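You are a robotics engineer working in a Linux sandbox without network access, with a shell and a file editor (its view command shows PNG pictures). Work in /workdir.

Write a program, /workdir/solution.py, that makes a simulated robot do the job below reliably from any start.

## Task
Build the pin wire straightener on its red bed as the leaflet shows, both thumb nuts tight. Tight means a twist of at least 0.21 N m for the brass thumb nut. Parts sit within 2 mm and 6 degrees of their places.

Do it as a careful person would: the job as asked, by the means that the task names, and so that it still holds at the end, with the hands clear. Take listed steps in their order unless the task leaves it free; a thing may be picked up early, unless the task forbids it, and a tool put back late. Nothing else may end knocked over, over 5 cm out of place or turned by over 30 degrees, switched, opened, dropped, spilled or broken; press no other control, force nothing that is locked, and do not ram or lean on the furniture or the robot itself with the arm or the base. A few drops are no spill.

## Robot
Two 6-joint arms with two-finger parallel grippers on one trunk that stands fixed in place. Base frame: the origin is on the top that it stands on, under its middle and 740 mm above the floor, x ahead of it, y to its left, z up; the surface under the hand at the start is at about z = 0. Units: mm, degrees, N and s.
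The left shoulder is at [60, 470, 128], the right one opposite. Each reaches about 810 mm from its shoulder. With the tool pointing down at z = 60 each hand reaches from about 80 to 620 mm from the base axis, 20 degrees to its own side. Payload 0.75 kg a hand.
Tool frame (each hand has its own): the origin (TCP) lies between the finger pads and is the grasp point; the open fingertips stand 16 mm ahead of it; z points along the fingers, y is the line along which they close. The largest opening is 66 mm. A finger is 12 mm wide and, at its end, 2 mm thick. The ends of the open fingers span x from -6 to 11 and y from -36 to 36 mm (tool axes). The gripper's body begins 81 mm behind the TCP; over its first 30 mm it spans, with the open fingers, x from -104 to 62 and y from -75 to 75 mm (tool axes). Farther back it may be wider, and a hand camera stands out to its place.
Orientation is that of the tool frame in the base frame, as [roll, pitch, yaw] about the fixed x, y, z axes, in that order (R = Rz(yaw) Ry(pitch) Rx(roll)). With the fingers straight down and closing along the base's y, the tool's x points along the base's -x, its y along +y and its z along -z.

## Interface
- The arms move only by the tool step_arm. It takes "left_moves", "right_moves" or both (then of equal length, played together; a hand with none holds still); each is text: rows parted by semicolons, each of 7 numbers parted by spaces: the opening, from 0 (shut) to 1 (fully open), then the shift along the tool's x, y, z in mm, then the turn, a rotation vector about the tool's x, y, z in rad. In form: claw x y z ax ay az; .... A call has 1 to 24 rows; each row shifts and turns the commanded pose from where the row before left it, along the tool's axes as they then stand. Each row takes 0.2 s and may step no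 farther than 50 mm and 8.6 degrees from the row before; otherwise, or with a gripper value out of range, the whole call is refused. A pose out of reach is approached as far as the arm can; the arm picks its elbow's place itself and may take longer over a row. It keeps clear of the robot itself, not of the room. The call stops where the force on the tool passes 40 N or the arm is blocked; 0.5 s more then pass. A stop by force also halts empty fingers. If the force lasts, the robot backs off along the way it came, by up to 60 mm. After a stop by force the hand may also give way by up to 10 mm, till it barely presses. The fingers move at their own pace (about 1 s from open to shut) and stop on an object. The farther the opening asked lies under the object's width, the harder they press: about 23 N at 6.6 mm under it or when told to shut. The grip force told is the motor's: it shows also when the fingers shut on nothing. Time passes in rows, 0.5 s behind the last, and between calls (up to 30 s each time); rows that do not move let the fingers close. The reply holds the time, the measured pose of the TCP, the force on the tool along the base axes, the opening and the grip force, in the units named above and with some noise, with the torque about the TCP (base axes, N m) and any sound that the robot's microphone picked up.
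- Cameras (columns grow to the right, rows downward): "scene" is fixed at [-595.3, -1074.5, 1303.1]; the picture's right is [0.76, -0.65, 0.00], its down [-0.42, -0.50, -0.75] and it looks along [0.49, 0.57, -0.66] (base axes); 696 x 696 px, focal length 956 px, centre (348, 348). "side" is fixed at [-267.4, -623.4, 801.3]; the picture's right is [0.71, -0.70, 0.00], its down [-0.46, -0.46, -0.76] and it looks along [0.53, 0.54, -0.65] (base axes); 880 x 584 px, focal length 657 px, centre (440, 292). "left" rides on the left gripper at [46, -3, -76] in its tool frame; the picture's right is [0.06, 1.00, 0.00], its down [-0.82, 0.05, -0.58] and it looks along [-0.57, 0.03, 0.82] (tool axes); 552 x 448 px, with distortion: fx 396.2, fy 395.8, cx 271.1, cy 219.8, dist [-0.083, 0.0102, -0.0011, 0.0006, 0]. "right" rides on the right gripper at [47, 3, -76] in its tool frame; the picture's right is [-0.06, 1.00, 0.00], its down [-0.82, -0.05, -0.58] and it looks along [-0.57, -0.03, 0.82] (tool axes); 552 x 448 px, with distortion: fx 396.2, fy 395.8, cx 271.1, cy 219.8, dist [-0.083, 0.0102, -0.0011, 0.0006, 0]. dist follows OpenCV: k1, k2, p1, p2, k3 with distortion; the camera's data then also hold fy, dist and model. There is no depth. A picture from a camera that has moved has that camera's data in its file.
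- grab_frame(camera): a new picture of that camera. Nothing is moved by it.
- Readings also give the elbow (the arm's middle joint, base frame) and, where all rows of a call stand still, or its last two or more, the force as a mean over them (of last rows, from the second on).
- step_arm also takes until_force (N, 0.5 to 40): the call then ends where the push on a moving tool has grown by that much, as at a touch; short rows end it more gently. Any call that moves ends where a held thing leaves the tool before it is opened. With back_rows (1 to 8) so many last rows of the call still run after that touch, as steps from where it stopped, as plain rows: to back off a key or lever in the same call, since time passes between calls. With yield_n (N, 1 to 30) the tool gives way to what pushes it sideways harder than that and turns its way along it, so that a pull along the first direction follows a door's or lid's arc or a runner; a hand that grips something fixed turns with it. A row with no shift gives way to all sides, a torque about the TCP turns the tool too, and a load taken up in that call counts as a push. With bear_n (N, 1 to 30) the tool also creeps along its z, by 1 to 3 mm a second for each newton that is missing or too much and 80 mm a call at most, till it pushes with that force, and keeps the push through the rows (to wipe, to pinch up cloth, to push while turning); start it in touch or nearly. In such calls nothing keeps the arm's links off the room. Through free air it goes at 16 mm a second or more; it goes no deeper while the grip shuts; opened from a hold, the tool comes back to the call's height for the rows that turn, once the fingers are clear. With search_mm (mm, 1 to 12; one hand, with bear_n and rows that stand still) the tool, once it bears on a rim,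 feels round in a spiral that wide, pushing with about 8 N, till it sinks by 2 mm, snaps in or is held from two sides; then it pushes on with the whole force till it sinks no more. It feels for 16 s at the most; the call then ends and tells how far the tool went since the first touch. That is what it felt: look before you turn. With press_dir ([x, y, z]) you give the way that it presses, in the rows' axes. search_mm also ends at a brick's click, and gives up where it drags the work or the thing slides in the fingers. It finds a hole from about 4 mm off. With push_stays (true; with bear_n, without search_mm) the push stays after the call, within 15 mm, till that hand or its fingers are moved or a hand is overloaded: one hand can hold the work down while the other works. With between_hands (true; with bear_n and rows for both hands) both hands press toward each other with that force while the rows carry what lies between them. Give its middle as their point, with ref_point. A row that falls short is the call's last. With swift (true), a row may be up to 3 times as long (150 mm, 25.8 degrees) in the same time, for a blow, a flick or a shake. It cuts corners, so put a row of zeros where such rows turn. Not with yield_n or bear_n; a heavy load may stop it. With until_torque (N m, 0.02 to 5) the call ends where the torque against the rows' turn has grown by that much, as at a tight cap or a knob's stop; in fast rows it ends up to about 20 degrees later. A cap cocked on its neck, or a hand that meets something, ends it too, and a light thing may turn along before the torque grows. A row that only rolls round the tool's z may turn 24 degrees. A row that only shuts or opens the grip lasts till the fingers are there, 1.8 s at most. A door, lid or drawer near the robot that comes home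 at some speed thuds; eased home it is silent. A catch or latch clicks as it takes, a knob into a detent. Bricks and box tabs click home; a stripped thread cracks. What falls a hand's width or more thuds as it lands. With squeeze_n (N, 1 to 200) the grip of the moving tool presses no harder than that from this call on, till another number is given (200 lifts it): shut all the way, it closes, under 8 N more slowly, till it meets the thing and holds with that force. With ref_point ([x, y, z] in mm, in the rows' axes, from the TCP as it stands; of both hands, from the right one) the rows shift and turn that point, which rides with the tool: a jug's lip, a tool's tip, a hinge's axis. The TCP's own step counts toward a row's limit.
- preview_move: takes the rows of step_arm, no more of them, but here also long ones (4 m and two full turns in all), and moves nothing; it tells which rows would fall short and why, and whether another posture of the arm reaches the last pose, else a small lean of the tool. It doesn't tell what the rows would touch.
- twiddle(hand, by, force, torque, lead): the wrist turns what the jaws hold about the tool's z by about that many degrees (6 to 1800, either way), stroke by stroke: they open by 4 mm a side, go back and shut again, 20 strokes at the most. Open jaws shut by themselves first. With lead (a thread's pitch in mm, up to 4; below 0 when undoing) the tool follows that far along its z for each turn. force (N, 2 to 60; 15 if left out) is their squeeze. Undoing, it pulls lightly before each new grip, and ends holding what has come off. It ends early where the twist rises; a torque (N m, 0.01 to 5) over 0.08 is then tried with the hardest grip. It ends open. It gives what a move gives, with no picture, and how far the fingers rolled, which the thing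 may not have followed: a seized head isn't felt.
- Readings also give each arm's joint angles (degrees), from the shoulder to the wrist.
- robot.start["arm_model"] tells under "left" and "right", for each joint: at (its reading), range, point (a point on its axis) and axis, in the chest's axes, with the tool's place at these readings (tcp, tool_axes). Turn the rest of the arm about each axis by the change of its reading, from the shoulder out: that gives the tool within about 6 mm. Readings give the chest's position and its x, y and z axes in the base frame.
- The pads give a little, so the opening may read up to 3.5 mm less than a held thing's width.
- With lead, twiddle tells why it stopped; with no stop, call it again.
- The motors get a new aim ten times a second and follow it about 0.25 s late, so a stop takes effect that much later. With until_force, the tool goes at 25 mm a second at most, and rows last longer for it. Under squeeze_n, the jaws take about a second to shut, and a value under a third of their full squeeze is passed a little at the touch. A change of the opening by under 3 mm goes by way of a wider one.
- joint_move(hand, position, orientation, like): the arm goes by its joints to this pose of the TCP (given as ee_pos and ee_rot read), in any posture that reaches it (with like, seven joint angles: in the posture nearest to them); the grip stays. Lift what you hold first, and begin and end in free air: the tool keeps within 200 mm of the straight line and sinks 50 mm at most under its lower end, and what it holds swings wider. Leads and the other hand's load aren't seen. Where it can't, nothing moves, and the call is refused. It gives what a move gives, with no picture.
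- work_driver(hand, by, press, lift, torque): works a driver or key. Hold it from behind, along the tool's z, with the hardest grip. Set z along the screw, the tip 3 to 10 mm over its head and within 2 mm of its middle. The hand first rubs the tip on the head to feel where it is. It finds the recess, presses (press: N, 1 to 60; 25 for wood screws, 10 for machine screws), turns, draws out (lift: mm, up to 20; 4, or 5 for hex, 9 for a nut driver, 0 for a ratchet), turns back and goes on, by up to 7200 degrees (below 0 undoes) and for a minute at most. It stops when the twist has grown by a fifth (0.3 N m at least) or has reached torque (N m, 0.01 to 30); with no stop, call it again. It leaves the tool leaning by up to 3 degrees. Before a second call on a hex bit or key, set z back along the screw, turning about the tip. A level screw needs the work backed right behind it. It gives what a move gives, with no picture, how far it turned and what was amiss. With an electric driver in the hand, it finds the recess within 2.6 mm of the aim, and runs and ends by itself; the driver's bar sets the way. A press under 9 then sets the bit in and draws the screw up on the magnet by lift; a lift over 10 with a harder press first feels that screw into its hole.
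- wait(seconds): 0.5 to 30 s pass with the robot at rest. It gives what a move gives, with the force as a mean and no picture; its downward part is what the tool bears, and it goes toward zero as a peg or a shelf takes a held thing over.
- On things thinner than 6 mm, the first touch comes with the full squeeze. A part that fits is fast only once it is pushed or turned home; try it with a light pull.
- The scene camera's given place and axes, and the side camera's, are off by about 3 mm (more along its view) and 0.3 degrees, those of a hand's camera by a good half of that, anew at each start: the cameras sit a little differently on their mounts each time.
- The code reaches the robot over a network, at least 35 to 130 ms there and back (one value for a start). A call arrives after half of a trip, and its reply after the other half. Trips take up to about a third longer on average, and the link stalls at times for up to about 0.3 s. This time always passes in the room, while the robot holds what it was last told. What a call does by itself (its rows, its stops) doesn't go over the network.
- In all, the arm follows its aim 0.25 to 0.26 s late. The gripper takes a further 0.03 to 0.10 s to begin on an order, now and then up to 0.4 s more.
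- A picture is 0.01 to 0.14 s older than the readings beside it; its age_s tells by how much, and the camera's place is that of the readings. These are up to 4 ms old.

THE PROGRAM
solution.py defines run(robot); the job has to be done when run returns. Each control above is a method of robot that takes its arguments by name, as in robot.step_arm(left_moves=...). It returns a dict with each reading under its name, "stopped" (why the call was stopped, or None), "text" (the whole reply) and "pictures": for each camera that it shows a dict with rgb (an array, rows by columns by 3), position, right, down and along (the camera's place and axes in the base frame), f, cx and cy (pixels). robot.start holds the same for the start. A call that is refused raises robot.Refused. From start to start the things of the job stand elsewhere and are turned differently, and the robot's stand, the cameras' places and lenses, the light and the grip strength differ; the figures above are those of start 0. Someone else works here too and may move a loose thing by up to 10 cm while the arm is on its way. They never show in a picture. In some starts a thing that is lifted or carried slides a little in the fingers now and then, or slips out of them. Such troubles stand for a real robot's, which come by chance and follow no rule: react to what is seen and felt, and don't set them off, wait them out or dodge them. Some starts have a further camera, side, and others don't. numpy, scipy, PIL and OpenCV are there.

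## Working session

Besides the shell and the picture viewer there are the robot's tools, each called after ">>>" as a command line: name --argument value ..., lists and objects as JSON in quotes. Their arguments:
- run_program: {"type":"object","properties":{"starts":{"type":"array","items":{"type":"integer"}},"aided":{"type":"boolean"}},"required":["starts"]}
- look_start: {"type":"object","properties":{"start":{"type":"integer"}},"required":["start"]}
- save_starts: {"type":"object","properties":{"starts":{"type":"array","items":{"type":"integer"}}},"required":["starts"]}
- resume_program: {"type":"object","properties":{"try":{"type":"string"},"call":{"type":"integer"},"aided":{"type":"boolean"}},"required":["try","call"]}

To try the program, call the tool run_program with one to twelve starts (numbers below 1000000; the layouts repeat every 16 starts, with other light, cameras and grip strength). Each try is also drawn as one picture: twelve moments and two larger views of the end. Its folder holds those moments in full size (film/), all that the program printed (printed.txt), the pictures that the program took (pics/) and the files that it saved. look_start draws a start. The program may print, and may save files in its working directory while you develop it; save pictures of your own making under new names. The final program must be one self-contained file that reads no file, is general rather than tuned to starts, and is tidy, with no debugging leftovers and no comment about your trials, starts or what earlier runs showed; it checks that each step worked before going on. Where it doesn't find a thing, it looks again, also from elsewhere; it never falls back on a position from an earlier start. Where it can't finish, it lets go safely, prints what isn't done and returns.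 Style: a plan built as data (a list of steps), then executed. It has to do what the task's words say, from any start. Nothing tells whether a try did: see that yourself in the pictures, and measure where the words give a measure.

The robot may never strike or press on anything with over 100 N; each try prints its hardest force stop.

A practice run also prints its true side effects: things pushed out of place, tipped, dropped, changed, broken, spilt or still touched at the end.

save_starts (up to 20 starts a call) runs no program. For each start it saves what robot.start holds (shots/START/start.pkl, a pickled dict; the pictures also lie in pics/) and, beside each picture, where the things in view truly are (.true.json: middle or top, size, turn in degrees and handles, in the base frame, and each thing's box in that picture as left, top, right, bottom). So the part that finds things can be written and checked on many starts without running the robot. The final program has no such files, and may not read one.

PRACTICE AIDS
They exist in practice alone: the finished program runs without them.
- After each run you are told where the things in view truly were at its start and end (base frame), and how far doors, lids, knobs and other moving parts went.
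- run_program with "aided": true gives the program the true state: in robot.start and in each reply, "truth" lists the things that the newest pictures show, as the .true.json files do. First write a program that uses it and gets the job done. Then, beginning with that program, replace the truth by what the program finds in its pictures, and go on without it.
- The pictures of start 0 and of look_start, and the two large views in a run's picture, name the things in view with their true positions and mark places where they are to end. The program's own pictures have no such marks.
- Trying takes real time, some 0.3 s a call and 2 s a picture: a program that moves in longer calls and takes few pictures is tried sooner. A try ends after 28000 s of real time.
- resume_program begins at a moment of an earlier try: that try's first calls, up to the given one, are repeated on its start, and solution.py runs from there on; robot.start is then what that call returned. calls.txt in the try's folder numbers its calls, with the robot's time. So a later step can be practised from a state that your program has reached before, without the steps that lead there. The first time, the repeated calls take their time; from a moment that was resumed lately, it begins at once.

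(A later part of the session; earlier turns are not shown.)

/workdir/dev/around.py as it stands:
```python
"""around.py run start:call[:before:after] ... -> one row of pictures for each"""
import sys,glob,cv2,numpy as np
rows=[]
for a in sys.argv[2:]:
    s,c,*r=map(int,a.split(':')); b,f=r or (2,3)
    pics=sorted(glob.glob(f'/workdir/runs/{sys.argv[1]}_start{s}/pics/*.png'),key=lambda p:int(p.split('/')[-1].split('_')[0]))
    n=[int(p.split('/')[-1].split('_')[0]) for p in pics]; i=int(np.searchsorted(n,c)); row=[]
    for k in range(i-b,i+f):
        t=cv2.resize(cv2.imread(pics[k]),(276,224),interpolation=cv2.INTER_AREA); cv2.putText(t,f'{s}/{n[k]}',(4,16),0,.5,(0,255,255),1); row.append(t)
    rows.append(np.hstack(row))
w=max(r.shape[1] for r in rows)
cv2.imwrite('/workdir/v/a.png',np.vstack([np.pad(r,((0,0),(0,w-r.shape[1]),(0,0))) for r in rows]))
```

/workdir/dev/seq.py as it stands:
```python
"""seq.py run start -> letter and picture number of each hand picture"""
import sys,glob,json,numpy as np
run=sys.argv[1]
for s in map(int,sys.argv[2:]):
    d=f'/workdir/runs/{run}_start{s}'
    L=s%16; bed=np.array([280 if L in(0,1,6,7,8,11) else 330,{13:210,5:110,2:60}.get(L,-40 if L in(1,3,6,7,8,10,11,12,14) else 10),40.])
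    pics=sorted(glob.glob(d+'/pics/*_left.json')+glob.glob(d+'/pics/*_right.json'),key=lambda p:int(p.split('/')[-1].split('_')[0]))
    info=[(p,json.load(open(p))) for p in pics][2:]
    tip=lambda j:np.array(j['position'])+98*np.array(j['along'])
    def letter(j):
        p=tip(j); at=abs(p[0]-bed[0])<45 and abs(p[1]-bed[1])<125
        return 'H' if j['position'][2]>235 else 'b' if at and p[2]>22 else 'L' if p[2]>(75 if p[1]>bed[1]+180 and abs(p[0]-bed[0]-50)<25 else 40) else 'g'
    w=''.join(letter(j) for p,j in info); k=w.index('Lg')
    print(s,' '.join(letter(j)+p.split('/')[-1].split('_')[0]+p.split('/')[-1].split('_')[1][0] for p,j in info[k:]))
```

```bash
cd /workdir && cp old/clean_045.py solution.py; for s in 191 187; do echo == $s; grep -E "tighten|stroke|TEST [0-9]|STRAY|  nut" runs/047_start$s/out.txt | sed "s/\['roller.*//" | cut -c1-230; done; echo; echo grips; for d in runs/044_* runs/032_* runs/027_* runs/021_*; do echo -n "$(basename $d): "; grep "   tighten" $d/out.txt | awk '{printf "%s ", $NF}'; echo; done
```

```text
== 191
[187 246]   nut 61.84 0.93 0.08
[197 258]   stroke -157.76 154.05 False 0.06 [0.2, 0.8, 2.6] 26.4
[200 259]   nut 61.07 0.99 0.2
[209 273]   stroke -157.47 153.88 False 0.03 [-6.4, -6.9, 2.6] 27.1
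[212 275]   nut 59.61 0.98 0.22
[218 286]   stroke -158.08 154.43 False 0.04 [2.6, 3.5, -1.8] 26.5
[221 288]   nut 58.41 0.97 0.08
[230 302]   stroke -157.71 154.6 False 0.0 [6.0, 8.2, -3.7] 26.4
[233 303]   nut 57.42 0.98 0.21
[239 314]   stroke -158.12 154.67 False 0.01 [-3.1, -4.1, 0.3] 27.1
[242 316]   nut 56.33 1.0 0.36
[250 329]   stroke -157.66 154.38 False 0.01 [-0.5, -0.5, 0.6] 26.5
[253 331]   nut 55.69 0.99 0.23
[260 343]   stroke -157.92 153.51 False 0.08 [3.3, 3.8, 0.3] 26.5
[263 345]   nut 54.27 0.94 0.44
[269 354]   stroke -157.93 -135.03 True -0.26 [5.8, 6.2, -7.2] 24.7
[269 354]    tighten -135.03 [] 21.2
[270 355]   STRAYED 0.0
[273 357]   nut 54.49 0.88 0.07
[280 363]   stroke -157.64 -157.64 True -0.02 [0.2, 0.3, 5.2] 27.5
[302 385]    tighten -115.14 [0.13 0.15 0.1  0.11 0.06 0.04 0.04 0.04 0.11 0.21 0.29 0.26 0.25 0.36 0.32 0.2  0.27 0.28 0.24 0.22 0.07 0.2 ] 21.1
[305 387]   nut 53.81 0.83 0.0
[311 392]   stroke -158.27 -158.27 True 0.02 [-2.4, -2.9, -0.1] 26.3
[324 406]    tighten -133.52 [0.2  0.15 0.21 0.21 0.22 0.02 0.16 0.16 0.14 0.14 0.21 0.23 0.23] 21.2
[325 406]   STRAYED 0.22
[328 409]   nut 54.47 0.87 0.45
[344 432] TEST 0.21 1 stop False dq 22.15 M 0.02 0.14 0.15 grip 20.8 
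[356 447] TEST 0.25 1 stop False dq 21.97 M 0.02 0.22 0.17 grip 21.1 
[363 460] TEST 0.3 1 stop False dq 21.63 M 0.07 0.24 0.17 grip 21.2 
[374 472] TEST 0.1 -1 stop True dq -7.21 M 0.02 0.11 0.09 grip 20.7 
[381 478] TEST 0.15 -1 stop True dq -1.54 M 0.04 0.11 0.11 grip 21.1 
[388 492] TEST 0.2 -1 stop False dq -22.12 M 0.01 -0.12 -0.11 grip 20.8 
[396 503] TEST 0.25 -1 stop True dq -11.33 M 0.07 -0.03 0.05 grip 21.1 
[452 560]   nut 61.76 0.77 0.47
[461 571]   stroke -155.37 154.14 False 0.04 [2.9, -2.3, 4.0] 26.4
[464 573]   nut 60.73 0.95 0.51
[471 585]   stroke -155.46 154.92 False 0.01 [1.8, -3.3, 1.8] 26.8
[474 587]   nut 59.6 0.8 0.41
[478 596]   stroke -154.89 154.36 False 0.03 [2.5, -2.5, 0.9] 26.7
[481 598]   nut 58.18 0.83 0.31
[488 610]   stroke -155.46 154.76 False 0.01 [1.2, -0.3, 2.4] 26.4
[491 612]   nut 57.49 0.94 0.15
[496 622]   stroke -155.21 154.2 False 0.04 [0.6, -1.3, -0.1] 26.7
[499 624]   nut 56.39 0.98 0.3
[510 639]   stroke -155.42 154.62 False 0.02 [3.2, -2.6, -1.5] 27.3
[513 641]   nut 54.98 0.88 0.11
[521 654]   stroke -155.36 154.38 False 0.05 [2.9, -3.0, 0.9] 27.0
[524 655]   nut 54.07 0.91 0.27
[530 664]   stroke -155.01 -131.41 True -0.12 [-0.1, -1.2, -1.7] 26.9
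[542 676]    tighten -110.21 [0.09 0.19 0.19 0.27 0.19 0.2  0.04 0.26 0.12 0.13 0.17 0.18] 20.7
[543 677]   STRAYED 0.22
[546 679]   nut 53.84 0.78 0.13
[553 686]   stroke -155.28 -155.28 True -0.01 [-0.5, 2.1, 1.7] 27.0
[575 707]    tighten -113.48 [0.29 0.21 0.22 0.22 0.16 0.11 0.14 0.12 0.09 0.09 0.   0.09 0.11 0.21 0.24 0.35 0.3  0.28 0.28 0.27 0.22 0.18] 21.0
[578 709]   nut 54.57 0.88 0.0
[582 713]   stroke -156.05 -156.05 True 0.01 [3.2, -4.2, -0.8] 26.3
[604 734]    tighten -113.96 [0.25 0.37 0.37 0.32 0.28 0.27 0.28 0.27 0.3  0.22 0.15 0.18 0.06 0.06 0.09 0.11 0.12 0.24 0.2  0.29 0.23 0.23] 20.6
[607 736]   nut 54.25 0.79 0.07
[627 756] TEST 0.21 1 stop True dq 1.62 M -0.04 0.05 0.03 grip 20.7 
[635 769] TEST 0.25 1 stop False dq 21.33 M 0.0 0.18 0.2 grip 20.6 
[645 784] TEST 0.3 1 stop False dq 20.79 M 0.03 0.33 0.31 grip 21.2 
[652 791] TEST 0.1 -1 stop True dq -1.91 M 0.02 0.06 0.07 grip 21.2 
[659 797] TEST 0.15 -1 stop True dq -1.59 M 0.04 0.01 0.06 grip 20.7 
[666 804] TEST 0.2 -1 stop True dq -2.61 M -0.01 0.04 0.04 grip 21.0 
[674 817] TEST 0.25 -1 stop False dq -22.75 M -0.06 -0.1 -0.1 grip 20.9 
== 187
[200 246]   nut 62.13 0.96 0.7
[210 257]   stroke -151.81 154.25 False 0.04 [-3.7, -3.2, 7.7] 26.3
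[213 258]   nut 60.49 0.98 0.71
[220 270]   stroke -151.99 154.52 False 0.01 [5.7, 6.9, -4.3] 26.3
[223 272]   nut 59.13 0.99 0.65
[229 283]   stroke -151.51 154.43 False 0.02 [-1.0, -2.4, 0.4] 26.8
[232 285]   nut 58.51 1.0 0.54
[237 295]   stroke -151.75 154.4 False 0.02 [3.4, 6.6, -0.6] 27.4
[240 297]   nut 57.11 0.97 0.65
[245 308]   stroke -151.92 154.42 False 0.05 [-0.3, 1.5, -1.2] 27.0
[248 309]   nut 56.07 0.99 0.64
[253 320]   stroke -151.85 154.26 False 0.05 [0.6, 2.0, 0.5] 26.2
[256 321]   nut 55.16 0.99 0.74
[262 332]   stroke -151.38 154.4 False 0.02 [1.5, 2.5, -6.6] 26.6
[265 334]   nut 53.52 0.97 0.58
[272 343]   stroke -151.75 -107.88 True -0.18 [0.9, -0.3, 1.3] 26.6
[286 357]    tighten -83.12 [0.11 0.19 0.18 0.25 0.27 0.28 0.27 0.26 0.1  0.28 0.16 0.18 0.24 0.28] 21.9
[287 358]   STRAYED 0.27
[290 360]   nut 54.22 0.85 0.46
[296 366]   stroke -151.87 -151.87 True 0.04 [0.5, -0.6, 6.3] 27.2
[310 380]    tighten -126.15 [0.22 0.21 0.17 0.11 0.14 0.11 0.   0.12 0.19 0.24 0.27 0.37 0.42 0.35] 21.8
[313 381]   nut 54.36 0.96 0.41
[331 403] TEST 0.21 1 stop True dq 13.76 M 0.0 0.02 -0.02 grip 22.1 
[344 419] TEST 0.25 1 stop True dq 15.38 M 0.01 -0.05 -0.1 grip 21.6 
[352 432] TEST 0.3 1 stop False dq 20.62 M -0.05 0.31 0.26 grip 22.2 
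[363 442] TEST 0.1 -1 stop True dq -0.45 M 0.04 0.02 -0.01 grip 22.3 
[370 448] TEST 0.15 -1 stop True dq -0.28 M 0.01 0.04 0.02 grip 22.2 
[377 454] TEST 0.2 -1 stop True dq -0.6 M -0.04 0.03 0.02 grip 22.2 
[384 460] TEST 0.25 -1 stop True dq -0.8 M 0.0 -0.02 0.04 grip 22.4 
[423 502]   nut 60.98 0.77 0.5
[436 516]   stroke -156.01 154.29 False 0.01 [0.5, -0.7, 1.8] 26.4
[439 518]   nut 59.79 0.98 0.34
[443 527]   stroke -155.14 154.16 False 0.04 [0.5, -1.2, 0.2] 26.3
[446 529]   nut 59.2 0.98 0.04
[450 538]   stroke -154.76 153.94 False 0.03 [0.8, -1.2, 1.2] 27.2
[453 540]   nut 57.61 0.97 0.11
[457 549]   stroke -154.89 154.4 False 0.03 [0.2, -0.1, -0.4] 27.0
[460 551]   nut 57.07 0.99 0.31
[466 562]   stroke -156.04 154.16 False 0.04 [0.1, -0.9, -0.2] 26.5
[469 564]   nut 55.46 0.96 0.38
[475 575]   stroke -155.94 154.16 False 0.02 [1.6, -2.5, -1.3] 26.6
[478 576]   nut 54.8 0.97 0.36
[484 587]   stroke -155.84 154.32 False 0.01 [1.1, -2.8, 2.1] 27.2
[487 589]   nut 53.66 0.9 0.1
[493 598]   stroke -156.12 -119.25 True -0.11 [1.5, -3.7, 0.1] 25.5
[501 605]    tighten -105.69 [0.08 0.08 0.1  0.15 0.16 0.18 0.2  0.22] 22.4
[502 606]   STRAYED 0.2
[505 609]   nut 54.11 0.85 0.51
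[511 614]   stroke -155.92 -155.92 True 0.05 [-0.8, 2.2, 3.1] 26.5
[532 634]    tighten -116.09 [0.26 0.27 0.33 0.34 0.24 0.3  0.28 0.23 0.21 0.18 0.18 0.17 0.13 0.13 0.09 0.13 0.2  0.3  0.36 0.4  0.32] 21.6
[535 636]   nut 53.85 0.86 0.3
[552 653] TEST 0.21 1 stop True dq 1.25 M 0.02 0.01 0.02 grip 21.6 
[559 659] TEST 0.25 1 stop True dq 1.13 M 0.02 -0.05 -0.05 grip 22.1 
[566 667] TEST 0.3 1 stop True dq 4.02 M 0.04 0.0 0.02 grip 21.9 
[574 674] TEST 0.1 -1 stop True dq -0.44 M 0.02 0.0 -0.02 grip 22.1 
[581 680] TEST 0.15 -1 stop True dq -0.68 M 0.02 0.15 0.12 grip 22.0 
[590 688] TEST 0.2 -1 stop True dq -0.61 M -0.03 0.04 0.04 grip 22.1 
[597 694] TEST 0.25 -1 stop True dq -1.28 M 0.02 0.08 0.05 grip 22.1 

grips
044_start1002: 21.0 21.1 21.0 20.9 21.0 
044_start1006: 24.3 24.1 23.9 
044_start1011: 33.5 32.5 
044_start1014: 20.9 20.6 20.8 20.9 20.6 21.3 
044_start1020: 23.8 23.9 23.7 23.7 
044_start1023: 32.9 33.0 33.5 
044_start1027: 27.0 26.7 
044_start1029: 33.4 32.9 
044_start1036: 33.4 32.6 33.2 
044_start1039: 20.9 21.4 20.9 21.2 21.6 
044_start172: 22.2 21.9 21.9 22.3 22.0 
044_start19: 33.0 32.7 
032_start100: 
032_start101: 33.1 32.9 
032_start102: 
032_start103: 33.0 33.4 
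032_start106: 23.4 23.0 22.9 
032_start107: 33.9 33.1 
032_start108: 31.0 31.2 
032_start109: 21.6 21.9 21.9 22.0 
032_start96: 32.6 33.2 
032_start97: 32.8 33.2 
032_start98: 21.0 21.0 21.7 21.1 20.8 21.1 
032_start99: 24.8 25.7 24.9 24.9 
027_start81: 32.8 32.7 
027_start82: 27.3 26.7 26.8 
027_start83: 21.4 21.5 21.7 22.1 22.1 
027_start84: 32.5 32.7 33.3 33.2 
027_start87: 33.2 32.4 
027_start88: 27.5 28.0 28.3 27.5 
027_start91: 27.3 26.8 26.9 27.1 
027_start93: 25.1 25.0 25.2 24.9 24.9 25.0 
027_start94: 30.3 30.0 
027_start96: 33.5 33.3 32.9 
021_start104: 31.7 31.5 32.1 
021_start105: 33.0 33.0 
021_start106: 23.3 23.5 
021_start107: 33.4 33.4 
021_start108: 30.8 31.2 
021_start110: 29.5 29.9 
021_start111: 33.2 33.5 32.8 
021_start112: 22.3 21.6 
021_start114: 33.0 33.0 
021_start117: 28.6 28.6 
021_start118: 33.0 33.3 
021_start125: 33.3 33.5 
```

```bash
cd /workdir && cmp solution.py old/clean_045.py && echo clean
```

```text
clean
```

>>> run_program --starts '[197,198,199,200,201,202]'

```text
start 197: the program ran to its end; ended at 1183 s after 1064 calls; force stops 0; side effects: none; picture: runs/048_start197/film.png
truly, at the start (base frame, mm): roller axle middle [380.0, 474.0, 34.0], turned -90.0 degrees; brass spacer middle [416.0, 345.0, 5.0], turned -18.0 degrees; grooved roller middle [174.0, 153.0, 9.0], turned -57.0 degrees; roller axle middle [380.0, 432.0, 34.0], turned -90.0 degrees; brass spacer middle [398.0, 258.0, 5.0], turned 130.0 degrees; grooved roller middle [179.0, -105.0, 9.0], turned -38.0 degrees; roller axle middle [380.0, 390.0, 34.0], turned -90.0 degrees; brass spacer middle [58.0, 187.0, 5.0], turned 1.0 degrees; grooved roller middle [171.0, -292.0, 9.0], turned 103.0 degrees; roller axle middle [380.0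, 348.0, 34.0], turned -90.0 degrees; brass spacer middle [236.0, 323.0, 5.0], turned -61.0 degrees; grooved roller middle [186.0, -186.0, 9.0], turned 91.0 degrees; roller axle middle [380.0, 306.0, 34.0], turned -90.0 degrees; brass spacer middle [453.0, 82.0, 5.0], turned 49.0 degrees; black bridge plate middle [400.0, -180.0, 21.0], turned -90.0 degrees; brass thumb nut middle [412.0, 178.0, 9.0], turned 64.0 degrees
truly, at the end (base frame, mm): roller axle middle [347.0, 166.0, 32.0], turned -134.0 degrees; brass spacer middle [312.0, 138.0, 25.0], turned -69.0 degrees; grooved roller middle [347.0, 109.0, 38.0], turned 28.0 degrees; roller axle middle [312.0, 138.0, 32.0], turned -134.0 degrees; brass spacer middle [312.0, 82.0, 25.0], turned 2.0 degrees; grooved roller middle [312.0, 82.0, 38.0], turned 51.0 degrees; roller axle middle [347.0, 110.0, 32.0], turned -124.0 degrees; grooved roller middle [347.0, 166.0, 38.0], turned -91.0 degrees; roller axle middle [312.0, 82.0, 32.0], turned -127.0 degrees; brass spacer middle [347.0, 110.0, 25.0], turned -76.0 degrees; grooved roller middle [347.0, 54.0, 38.0], turned -68.0 degrees; roller axle middle [347.0, 54.0, 32.0], turned -112.0 degrees; brass spacer middle [347.0, 54.0, 25.0], turned 33.0 degrees; grooved roller middle [312.0, 138.0, 38.0], turned 3.0 degrees; black bridge plate middle [330.0, 110.0, 51.0], turned -90.0 degrees; brass thumb nut middle [330.0, 12.0, 62.0], turned -3.0 degrees

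start 198: the program ran to its end; ended at 1173 s after 1108 calls; force stops 0; side effects: none; picture: runs/048_start198/film.png
truly, at the start (base frame, mm): roller axle middle [330.0, 324.0, 34.0], turned -90.0 degrees; brass spacer middle [361.0, 302.0, 5.0], turned -179.0 degrees; grooved roller middle [158.0, -83.0, 9.0], turned 54.0 degrees; roller axle middle [330.0, 282.0, 34.0], turned -90.0 degrees; brass spacer middle [195.0, 104.0, 5.0], turned 128.0 degrees; grooved roller middle [150.0, -159.0, 9.0], turned 35.0 degrees; roller axle middle [330.0, 240.0, 34.0], turned -90.0 degrees; brass spacer middle [205.0, 289.0, 5.0], turned 120.0 degrees; grooved roller middle [57.0, -267.0, 9.0], turned -173.0 degrees; roller axle middle [330.0, 198.0, 34.0], turned -90.0 degrees; brass spacer middle [58.0, 96.0, 5.0], turned -151.0 degrees; grooved roller middle [496.0, -258.0, 9.0], turned -175.0 degrees; roller axle middle [330.0, 156.0, 34.0], turned -90.0 degrees; brass spacer middle [376.0, 128.0, 5.0], turned -60.0 degrees; grooved roller middle [180.0, -268.0, 9.0], turned -152.0 degrees; black bridge plate middle [350.0, -330.0, 21.0], turned -90.0 degrees
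truly, at the end (base frame, mm): roller axle middle [297.0, 16.0, 32.0], turned -123.0 degrees; grooved roller middle [298.0, -40.0, 38.0], turned -19.0 degrees; roller axle middle [263.0, -12.0, 32.0], turned -137.0 degrees; brass spacer middle [298.0, -96.0, 25.0], turned 120.0 degrees; grooved roller middle [263.0, -68.0, 38.0], turned -26.0 degrees; roller axle middle [298.0, -40.0, 32.0], turned -134.0 degrees; brass spacer middle [263.0, -12.0, 25.0], turned 150.0 degrees; grooved roller middle [297.0, 16.0, 38.0], turned 157.0 degrees; roller axle middle [263.0, -68.0, 32.0], turned -138.0 degrees; grooved roller middle [298.0, -96.0, 38.0], turned -2.0 degrees; roller axle middle [298.0, -96.0, 32.0], turned -148.0 degrees; brass spacer middle [262.0, -68.0, 25.0], turned -98.0 degrees; grooved roller middle [263.0, -12.0, 38.0], turned 155.0 degrees; black bridge plate middle [281.0, -41.0, 51.0], turned -90.0 degrees; brass thumb nut middle [280.0, 58.0, 62.0], turned 11.0 degrees; brass thumb nut middle [280.0, -138.0, 62.0], turned 42.0 degrees

start 199: the program ran to its end; ended at 1123 s after 1021 calls; force stops 0; side effects: none; picture: runs/048_start199/film.png
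truly, at the start (base frame, mm): roller axle middle [330.0, 324.0, 34.0], turned -90.0 degrees; brass spacer middle [398.0, 63.0, 5.0], turned -50.0 degrees; grooved roller middle [412.0, -36.0, 9.0], turned -88.0 degrees; roller axle middle [330.0, 282.0, 34.0], turned -90.0 degrees; brass spacer middle [107.0, 208.0, 5.0], turned -130.0 degrees; grooved roller middle [33.0, -98.0, 9.0], turned 163.0 degrees; roller axle middle [330.0, 240.0, 34.0], turned -90.0 degrees; brass spacer middle [171.0, -104.0, 5.0], turned 59.0 degrees; grooved roller middle [235.0, -273.0, 9.0], turned 117.0 degrees; roller axle middle [330.0, 198.0, 34.0], turned -90.0 degrees; brass spacer middle [272.0, 385.0, 5.0], turned -5.0 degrees; grooved roller middle [389.0, -108.0, 9.0], turned -36.0 degrees; roller axle middle [330.0, 156.0, 34.0], turned -90.0 degrees; brass spacer middle [187.0, -156.0, 5.0], turned -29.0 degrees; grooved roller middle [193.0, -402.0, 9.0], turned -137.0 degrees; black bridge plate middle [350.0, -330.0, 21.0], turned -90.0 degrees
truly, at the end (base frame, mm): roller axle middle [298.0, 16.0, 32.0], turned -118.0 degrees; brass spacer middle [298.0, -40.0, 25.0], turned -49.0 degrees; grooved roller middle [262.0, -68.0, 38.0], turned -117.0 degrees; roller axle middle [263.0, -12.0, 32.0], turned -135.0 degrees; brass spacer middle [263.0, -12.0, 25.0], turned -114.0 degrees; grooved roller middle [263.0, -12.0, 38.0], turned 81.0 degrees; roller axle middle [298.0, -40.0, 32.0], turned -135.0 degrees; brass spacer middle [263.0, -68.0, 25.0], turned 38.0 degrees; roller axle middle [262.0, -68.0, 32.0], turned -146.0 degrees; brass spacer middle [298.0, 16.0, 25.0], turned -44.0 degrees; grooved roller middle [298.0, -40.0, 38.0], turned -73.0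 degrees; roller axle middle [297.0, -96.0, 32.0], turned -143.0 degrees; brass spacer middle [297.0, -96.0, 25.0], turned -36.0 degrees; grooved roller middle [298.0, 16.0, 38.0], turned 51.0 degrees; black bridge plate middle [280.0, -41.0, 51.0], turned -90.0 degrees; brass thumb nut middle [280.0, 58.0, 62.0], turned -32.0 degrees

start 200: the program ran to its end; ended at 1192 s after 1112 calls; force stops 0; side effects: none; picture: runs/048_start200/film.png
truly, at the start (base frame, mm): roller axle middle [330.0, 324.0, 34.0], turned -90.0 degrees; brass spacer middle [221.0, 92.0, 5.0], turned 177.0 degrees; grooved roller middle [83.0, -337.0, 9.0], turned 152.0 degrees; roller axle middle [330.0, 282.0, 34.0], turned -90.0 degrees; brass spacer middle [205.0, 52.0, 5.0], turned 16.0 degrees; grooved roller middle [190.0, -50.0, 9.0], turned -134.0 degrees; roller axle middle [330.0, 240.0, 34.0], turned -90.0 degrees; brass spacer middle [225.0, 136.0, 5.0], turned -127.0 degrees; grooved roller middle [270.0, -199.0, 9.0], turned -88.0 degrees; roller axle middle [330.0, 198.0, 34.0], turned -90.0 degrees; brass spacer middle [90.0, -117.0, 5.0], turned 168.0 degrees; grooved roller middle [172.0, -371.0, 9.0], turned 86.0 degrees; roller axle middle [330.0, 156.0, 34.0], turned -90.0 degrees; brass spacer middle [144.0, 5.0, 5.0], turned -29.0 degrees; grooved roller middle [359.0, -161.0, 9.0], turned -68.0 degrees; black bridge plate middle [350.0, -330.0, 21.0], turned -90.0 degrees
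truly, at the end (base frame, mm): roller axle middle [298.0, 16.0, 32.0], turned -123.0 degrees; brass spacer middle [297.0, -40.0, 25.0], turned 133.0 degrees; grooved roller middle [297.0, 16.0, 38.0], turned -66.0 degrees; roller axle middle [262.0, -12.0, 32.0], turned -136.0 degrees; brass spacer middle [297.0, -96.0, 25.0], turned 46.0 degrees; grooved roller middle [297.0, -40.0, 38.0], turned 161.0 degrees; roller axle middle [297.0, -40.0, 32.0], turned -134.0 degrees; brass spacer middle [263.0, -12.0, 25.0], turned -118.0 degrees; grooved roller middle [262.0, -68.0, 38.0], turned -170.0 degrees; roller axle middle [262.0, -68.0, 32.0], turned -145.0 degrees; brass spacer middle [298.0, 16.0, 25.0], turned 146.0 degrees; grooved roller middle [297.0, -96.0, 38.0], turned 167.0 degrees; roller axle middle [297.0, -96.0, 32.0], turned -147.0 degrees; brass spacer middle [263.0, -68.0, 25.0], turned -44.0 degrees; grooved roller middle [262.0, -12.0, 38.0], turned -82.0 degrees; black bridge plate middle [280.0, -41.0, 51.0], turned -90.0 degrees

start 201: the program ran to its end; ended at 1132 s after 1057 calls; force stops 0; side effects: none; picture: runs/048_start201/film.png
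truly, at the start (base frame, mm): roller axle middle [380.0, 374.0, 34.0], turned -90.0 degrees; brass spacer middle [412.0, -33.0, 5.0], turned -149.0 degrees; grooved roller middle [206.0, -248.0, 9.0], turned 68.0 degrees; roller axle middle [380.0, 332.0, 34.0], turned -90.0 degrees; brass spacer middle [199.0, 289.0, 5.0], turned -108.0 degrees; grooved roller middle [239.0, -433.0, 9.0], turned 133.0 degrees; roller axle middle [380.0, 290.0, 34.0], turned -90.0 degrees; brass spacer middle [415.0, 66.0, 5.0], turned -134.0 degrees; grooved roller middle [196.0, -162.0, 9.0], turned -74.0 degrees; roller axle middle [380.0, 248.0, 34.0], turned -90.0 degrees; brass spacer middle [247.0, 309.0, 5.0], turned -43.0 degrees; grooved roller middle [288.0, -151.0, 9.0], turned -151.0 degrees; roller axle middle [380.0, 206.0, 34.0], turned -90.0 degrees; brass spacer middle [162.0, 43.0, 5.0], turned -118.0 degrees; grooved roller middle [264.0, 21.0, 9.0], turned -54.0 degrees; black bridge plate middle [400.0, -280.0, 21.0], turned -90.0 degrees
truly, at the end (base frame, mm): roller axle middle [347.0, 66.0, 32.0], turned -124.0 degrees; grooved roller middle [348.0, -45.0, 38.0], turned 114.0 degrees; roller axle middle [313.0, 38.0, 32.0], turned -126.0 degrees; grooved roller middle [347.0, 66.0, 38.0], turned -84.0 degrees; roller axle middle [348.0, 10.0, 32.0], turned -123.0 degrees; brass spacer middle [313.0, -18.0, 25.0], turned -96.0 degrees; grooved roller middle [313.0, 38.0, 38.0], turned -21.0 degrees; roller axle middle [313.0, -18.0, 32.0], turned -126.0 degrees; grooved roller middle [312.0, -18.0, 38.0], turned 164.0 degrees; roller axle middle [348.0, -46.0, 32.0], turned -133.0 degrees; brass spacer middle [348.0, 10.0, 25.0], turned -104.0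 degrees; black bridge plate middle [331.0, 11.0, 51.0], turned -90.0 degrees; brass thumb nut middle [330.0, -88.0, 62.0], turned 149.0 degrees; brass thumb nut middle [330.0, 108.0, 62.0], turned 13.0 degrees; door leaf middle [350.0, -540.0, 58.0], turned -90.0 degrees; brass finial middle [245.0, -585.0, 32.0], turned -90.0 degrees

start 202: the program ran to its end; ended at 1162 s after 1100 calls; force stops 0; side effects: none; picture: runs/048_start202/film.png
truly, at the start (base frame, mm): roller axle middle [380.0, 324.0, 34.0], turned -90.0 degrees; brass spacer middle [354.0, 110.0, 5.0], turned -43.0 degrees; grooved roller middle [153.0, 4.0, 9.0], turned -82.0 degrees; roller axle middle [380.0, 282.0, 34.0], turned -90.0 degrees; brass spacer middle [277.0, 202.0, 5.0], turned 49.0 degrees; grooved roller middle [179.0, -98.0, 9.0], turned 101.0 degrees; roller axle middle [380.0, 240.0, 34.0], turned -90.0 degrees; brass spacer middle [418.0, 159.0, 5.0], turned -81.0 degrees; grooved roller middle [229.0, -295.0, 9.0], turned -12.0 degrees; roller axle middle [380.0, 198.0, 34.0], turned -90.0 degrees; brass spacer middle [262.0, -135.0, 5.0], turned -66.0 degrees; grooved roller middle [324.0, -278.0, 9.0], turned 89.0 degrees; roller axle middle [380.0, 156.0, 34.0], turned -90.0 degrees; brass spacer middle [201.0, 179.0, 5.0], turned -77.0 degrees; grooved roller middle [485.0, -306.0, 9.0], turned 84.0 degrees; black bridge plate middle [400.0, -330.0, 21.0], turned -90.0 degrees
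truly, at the end (base frame, mm): roller axle middle [348.0, 16.0, 32.0], turned -123.0 degrees; brass spacer middle [312.0, -68.0, 25.0], turned 15.0 degrees; grooved roller middle [312.0, -68.0, 38.0], turned -142.0 degrees; roller axle middle [312.0, -12.0, 32.0], turned -126.0 degrees; brass spacer middle [312.0, -12.0, 25.0], turned 42.0 degrees; grooved roller middle [348.0, -40.0, 38.0], turned 33.0 degrees; roller axle middle [348.0, -40.0, 32.0], turned -130.0 degrees; brass spacer middle [348.0, -40.0, 25.0], turned 47.0 degrees; grooved roller middle [347.0, -96.0, 38.0], turned 47.0 degrees; roller axle middle [312.0, -68.0, 32.0], turned -134.0 degrees; brass spacer middle [348.0, -96.0, 25.0], turned -22.0 degrees; grooved roller middle [312.0, -12.0, 38.0], turned 43.0 degrees; roller axle middle [347.0, -96.0, 32.0], turned -144.0 degrees; brass spacer middle [348.0, 16.0, 25.0], turned -77.0 degrees; grooved roller middle [348.0, 16.0, 38.0], turned 135.0 degrees; black bridge plate middle [330.0, -41.0, 51.0], turned -90.0 degrees
```

```bash
cd /workdir && wc -c runs/048_*/printed.txt && python3 dev/ends.py 048 && python3 dev/seq.py 048 197 198 199 200 201 202
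```

```text
0 runs/048_start197/printed.txt
0 runs/048_start198/printed.txt
0 runs/048_start199/printed.txt
0 runs/048_start200/printed.txt
0 runs/048_start201/printed.txt
0 runs/048_start202/printed.txt
0 total
197 LgbbLgbbLgbbLgbbLgbbLgbbLgbbLgbbLgbbLgbbLgHLgbbLgbbLgbbbLgbbLgbbLgHLLLgHHLLLgbbLLgbbbbbbbbbbbLgbbbbbbbbbbbb ['540_left', '775_right', '812_right']
198 LgbbLgbbLgbbLgbbLgbbLgbbLgbbLgbbLgbbLgbbLgbbLgbbLgbbLgbbLgbbLgbbbLgbbbbbbbbbbbbbLgbbbbbbbbbbbb []
199 LgbbLgbbLgbbLgbbLgbbLgbbLgbbLgbbLgbbLgbbLgbbLgbbLgbbLgbbLgbbLgbbbLgbbbbbbbbbbbLgbbbbbbbbbbb []
200 LgbbLgbbLgbbLgbbLgbbLgbbLgbbLgbbLgbbLgbbLgbbLgbbLgbbLgbbLgbbLgbbbLgbbbbbbbbbbbbLgbbbbbbbbbbbb []
201 LgbbLgbbLgbbLgbbLgbbLgbbLgbbLgbbLgbbLgbbLgbbLgbbLgbbLgbbLgbbLgbbbLLgbbbbbbbbbbbLgbbbbbbbbbbbb []
202 LgbbLgbbLgbbLgbbLgbbLgbbggbbLgbbLgbbLgbbLgbbLgbbLgbbLgbbbLgbbLgbbLLgbbbbbbbbbbbLgbbbbbbbbbbbbb []
197 L122l g136l b142l b156l L159l g173l b180l b195l L198l g212l b218l b235l L238l g252l b257l b273l L276l g290l b297l b313l L317l g327l b331l b354l L358l g368l b373l b403l L406l g416l b420l b440l L443l g455l b459l b481l L484l g494l b498l b518l L521l g534l H540l L543l g557l b561l b578l L582l g595l b599l b618l L621l g633l b637l b656l b659l L663r g675r b681r b702r L707r g719r b724r b752r L756r g767r H775r L779r L782r L785r g798r H812r H815r L819r L822r L826l g838l b842l b854l L864l L867l g879l b883l b895l b899l b910l b919l b930l b940l b948l b958l b966l b983l L987l g998l b1003l b1014l b1027l b1030l b1042l b1055l b1064l b1073l b1081l b1088l b1097l b1120l
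198 L121l g135l b145l b166l L170l g183l b191l b209l L212l g225l b235l b259l L262l g276l b282l b302l L306l g319l b329l b353l L358r g370r b374r b396r L401l g412l b416l b439l L444r g454r b458r b479r L483l g495l b499l b518l L521l g532l b536l b557l L561r g574r b578r b600r L603r g615r b619r b638r L641r g653r b657r b679r L683r g696r b702r b722r L725r g738r b742r b764r L767r g779r b783r b794r b803r L807r g819r b823r b846r b850r b866r b876r b883r b893r b902r b912r b921r b950r b980r b1009r L1015l g1027l b1032l b1046l b1050l b1064l b1072l b1084l b1093l b1102l b1109l b1119l b1148l b1165l
199 L121l g135l b145l b172l L175l g189l b196l b218l L222l g236l b240l b261l L265l g278l b285l b308l L311l g325l b330l b355l L360r g371r b376r b401r L404r g415r b419r b439r L444l g455l b459l b484l L487l g499l b503l b522l L526l g537l b541l b562l L566r g579r b584r b601r L604r g619r b623r b649r L652r g665r b669r b693r L696r g709r b713r b731r L734r g747r b753r b779r L782r g793r b797r b814r b824r L828r g839r b843r b865r b869r b882r b892r b900r b913r b921r b928r b935r b950r L956l g967l b971l b989l b993l b1005l b1012l b1019l b1029l b1039l b1050l b1058l b1077l
200 L153l g168l b175l b194l L197l g211l b219l b242l L245l g261l b269l b284l L287l g301l b309l b326l L329l g342l b350l b367l L371r g388r b392r b416r L419r g430r b435r b455r L460l g471l b475l b495l L498l g509l b513l b534l L538r g550r b554r b575r L578r g592r b596r b619r L622r g636r b641r b661r L664r g676r b681r b704r L707r g722r b726r b748r L751r g763r b768r b793r L796r g808r b812r b833r b841r L845r g856r b860r b876r b880r b893r b906r b913r b921r b929r b937r b944r b972r b997r L1003l g1015l b1019l b1032l b1036l b1048l b1067l b1078l b1088l b1095l b1105l b1113l b1143l b1169l
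201 L108l g123l b131l b146l L150l g164l b172l b197l L200l g214l b221l b244l L247l g261l b267l b290l L293l g307l b313l b333l L338r g350r b355r b379r L383l g393l b398l b427l L430l g441l b446l b474l L477l g488l b492l b512l L515l g526l b530l b549l L553l g565l b569l b595l L599r g613r b617r b635r L640l g656l b660l b683l L687r g700r b704r b732r L736r g749r b753r b773r L776r g787r b791r b808r b817r L822l L825l g836l b840l b862l b867r b878r b887r b900r b914r b923r b932r b941r b960r L964r g978r b983r b1002r b1007l b1019l b1028l b1039l b1053l b1064l b1073l b1083l b1092l b1114l
202 L106l g121l b128l b146l L149l g166l b173l b198l L202l g217l b223l b245l L248l g263l b269l b288l L292l g305l b312l b333l L337r g349r b353r b374r g378l g390l b397l b426l L429l g440l b446l b471l L474l g484l b488l b517l L520l g531l b535l b557l L561r g574r b578r b599r L602r g613r b618r b642r L645r g659r b663r b681r L685r g697r b701r b711r b732r L735r g747r b751r b779r L782r g792r b796r b810r L819r L822r g834r b838r b857r b861r b872r b882r b889r b897r b904r b913r b926r b950r L957l g970l b974l b988l b992l b1006l b1013l b1027l b1037l b1046l b1054l b1062l b1089l b1121l b1157l
```

View /workdir/v/a.png

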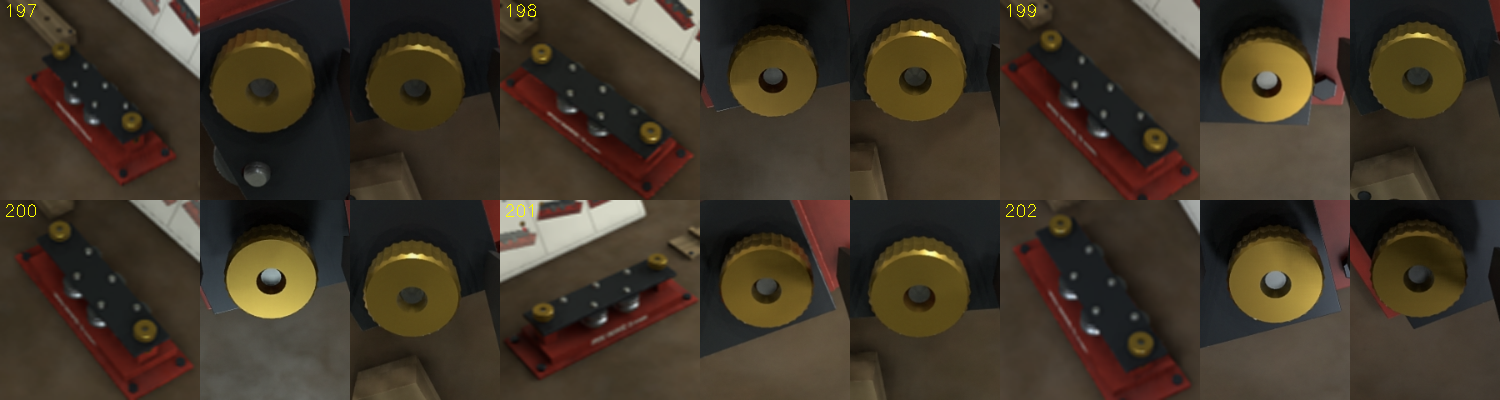

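```bash
cd /workdir && python3 dev/around.py 048 197:540:2:4 197:775:2:4 197:812:1:5 && cmp solution.py old/clean_045.py && echo clean
```

```text
clean
```

View /workdir/v/a.png

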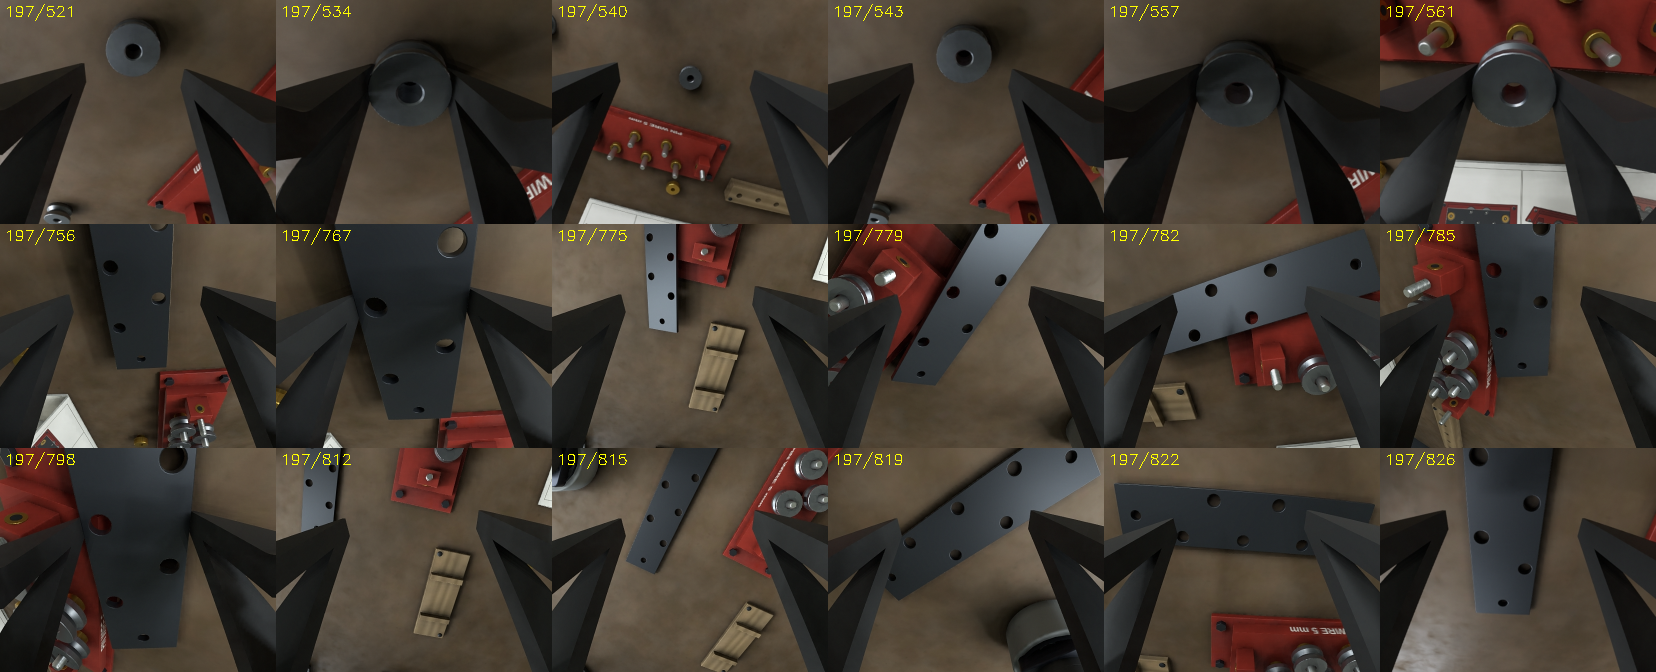

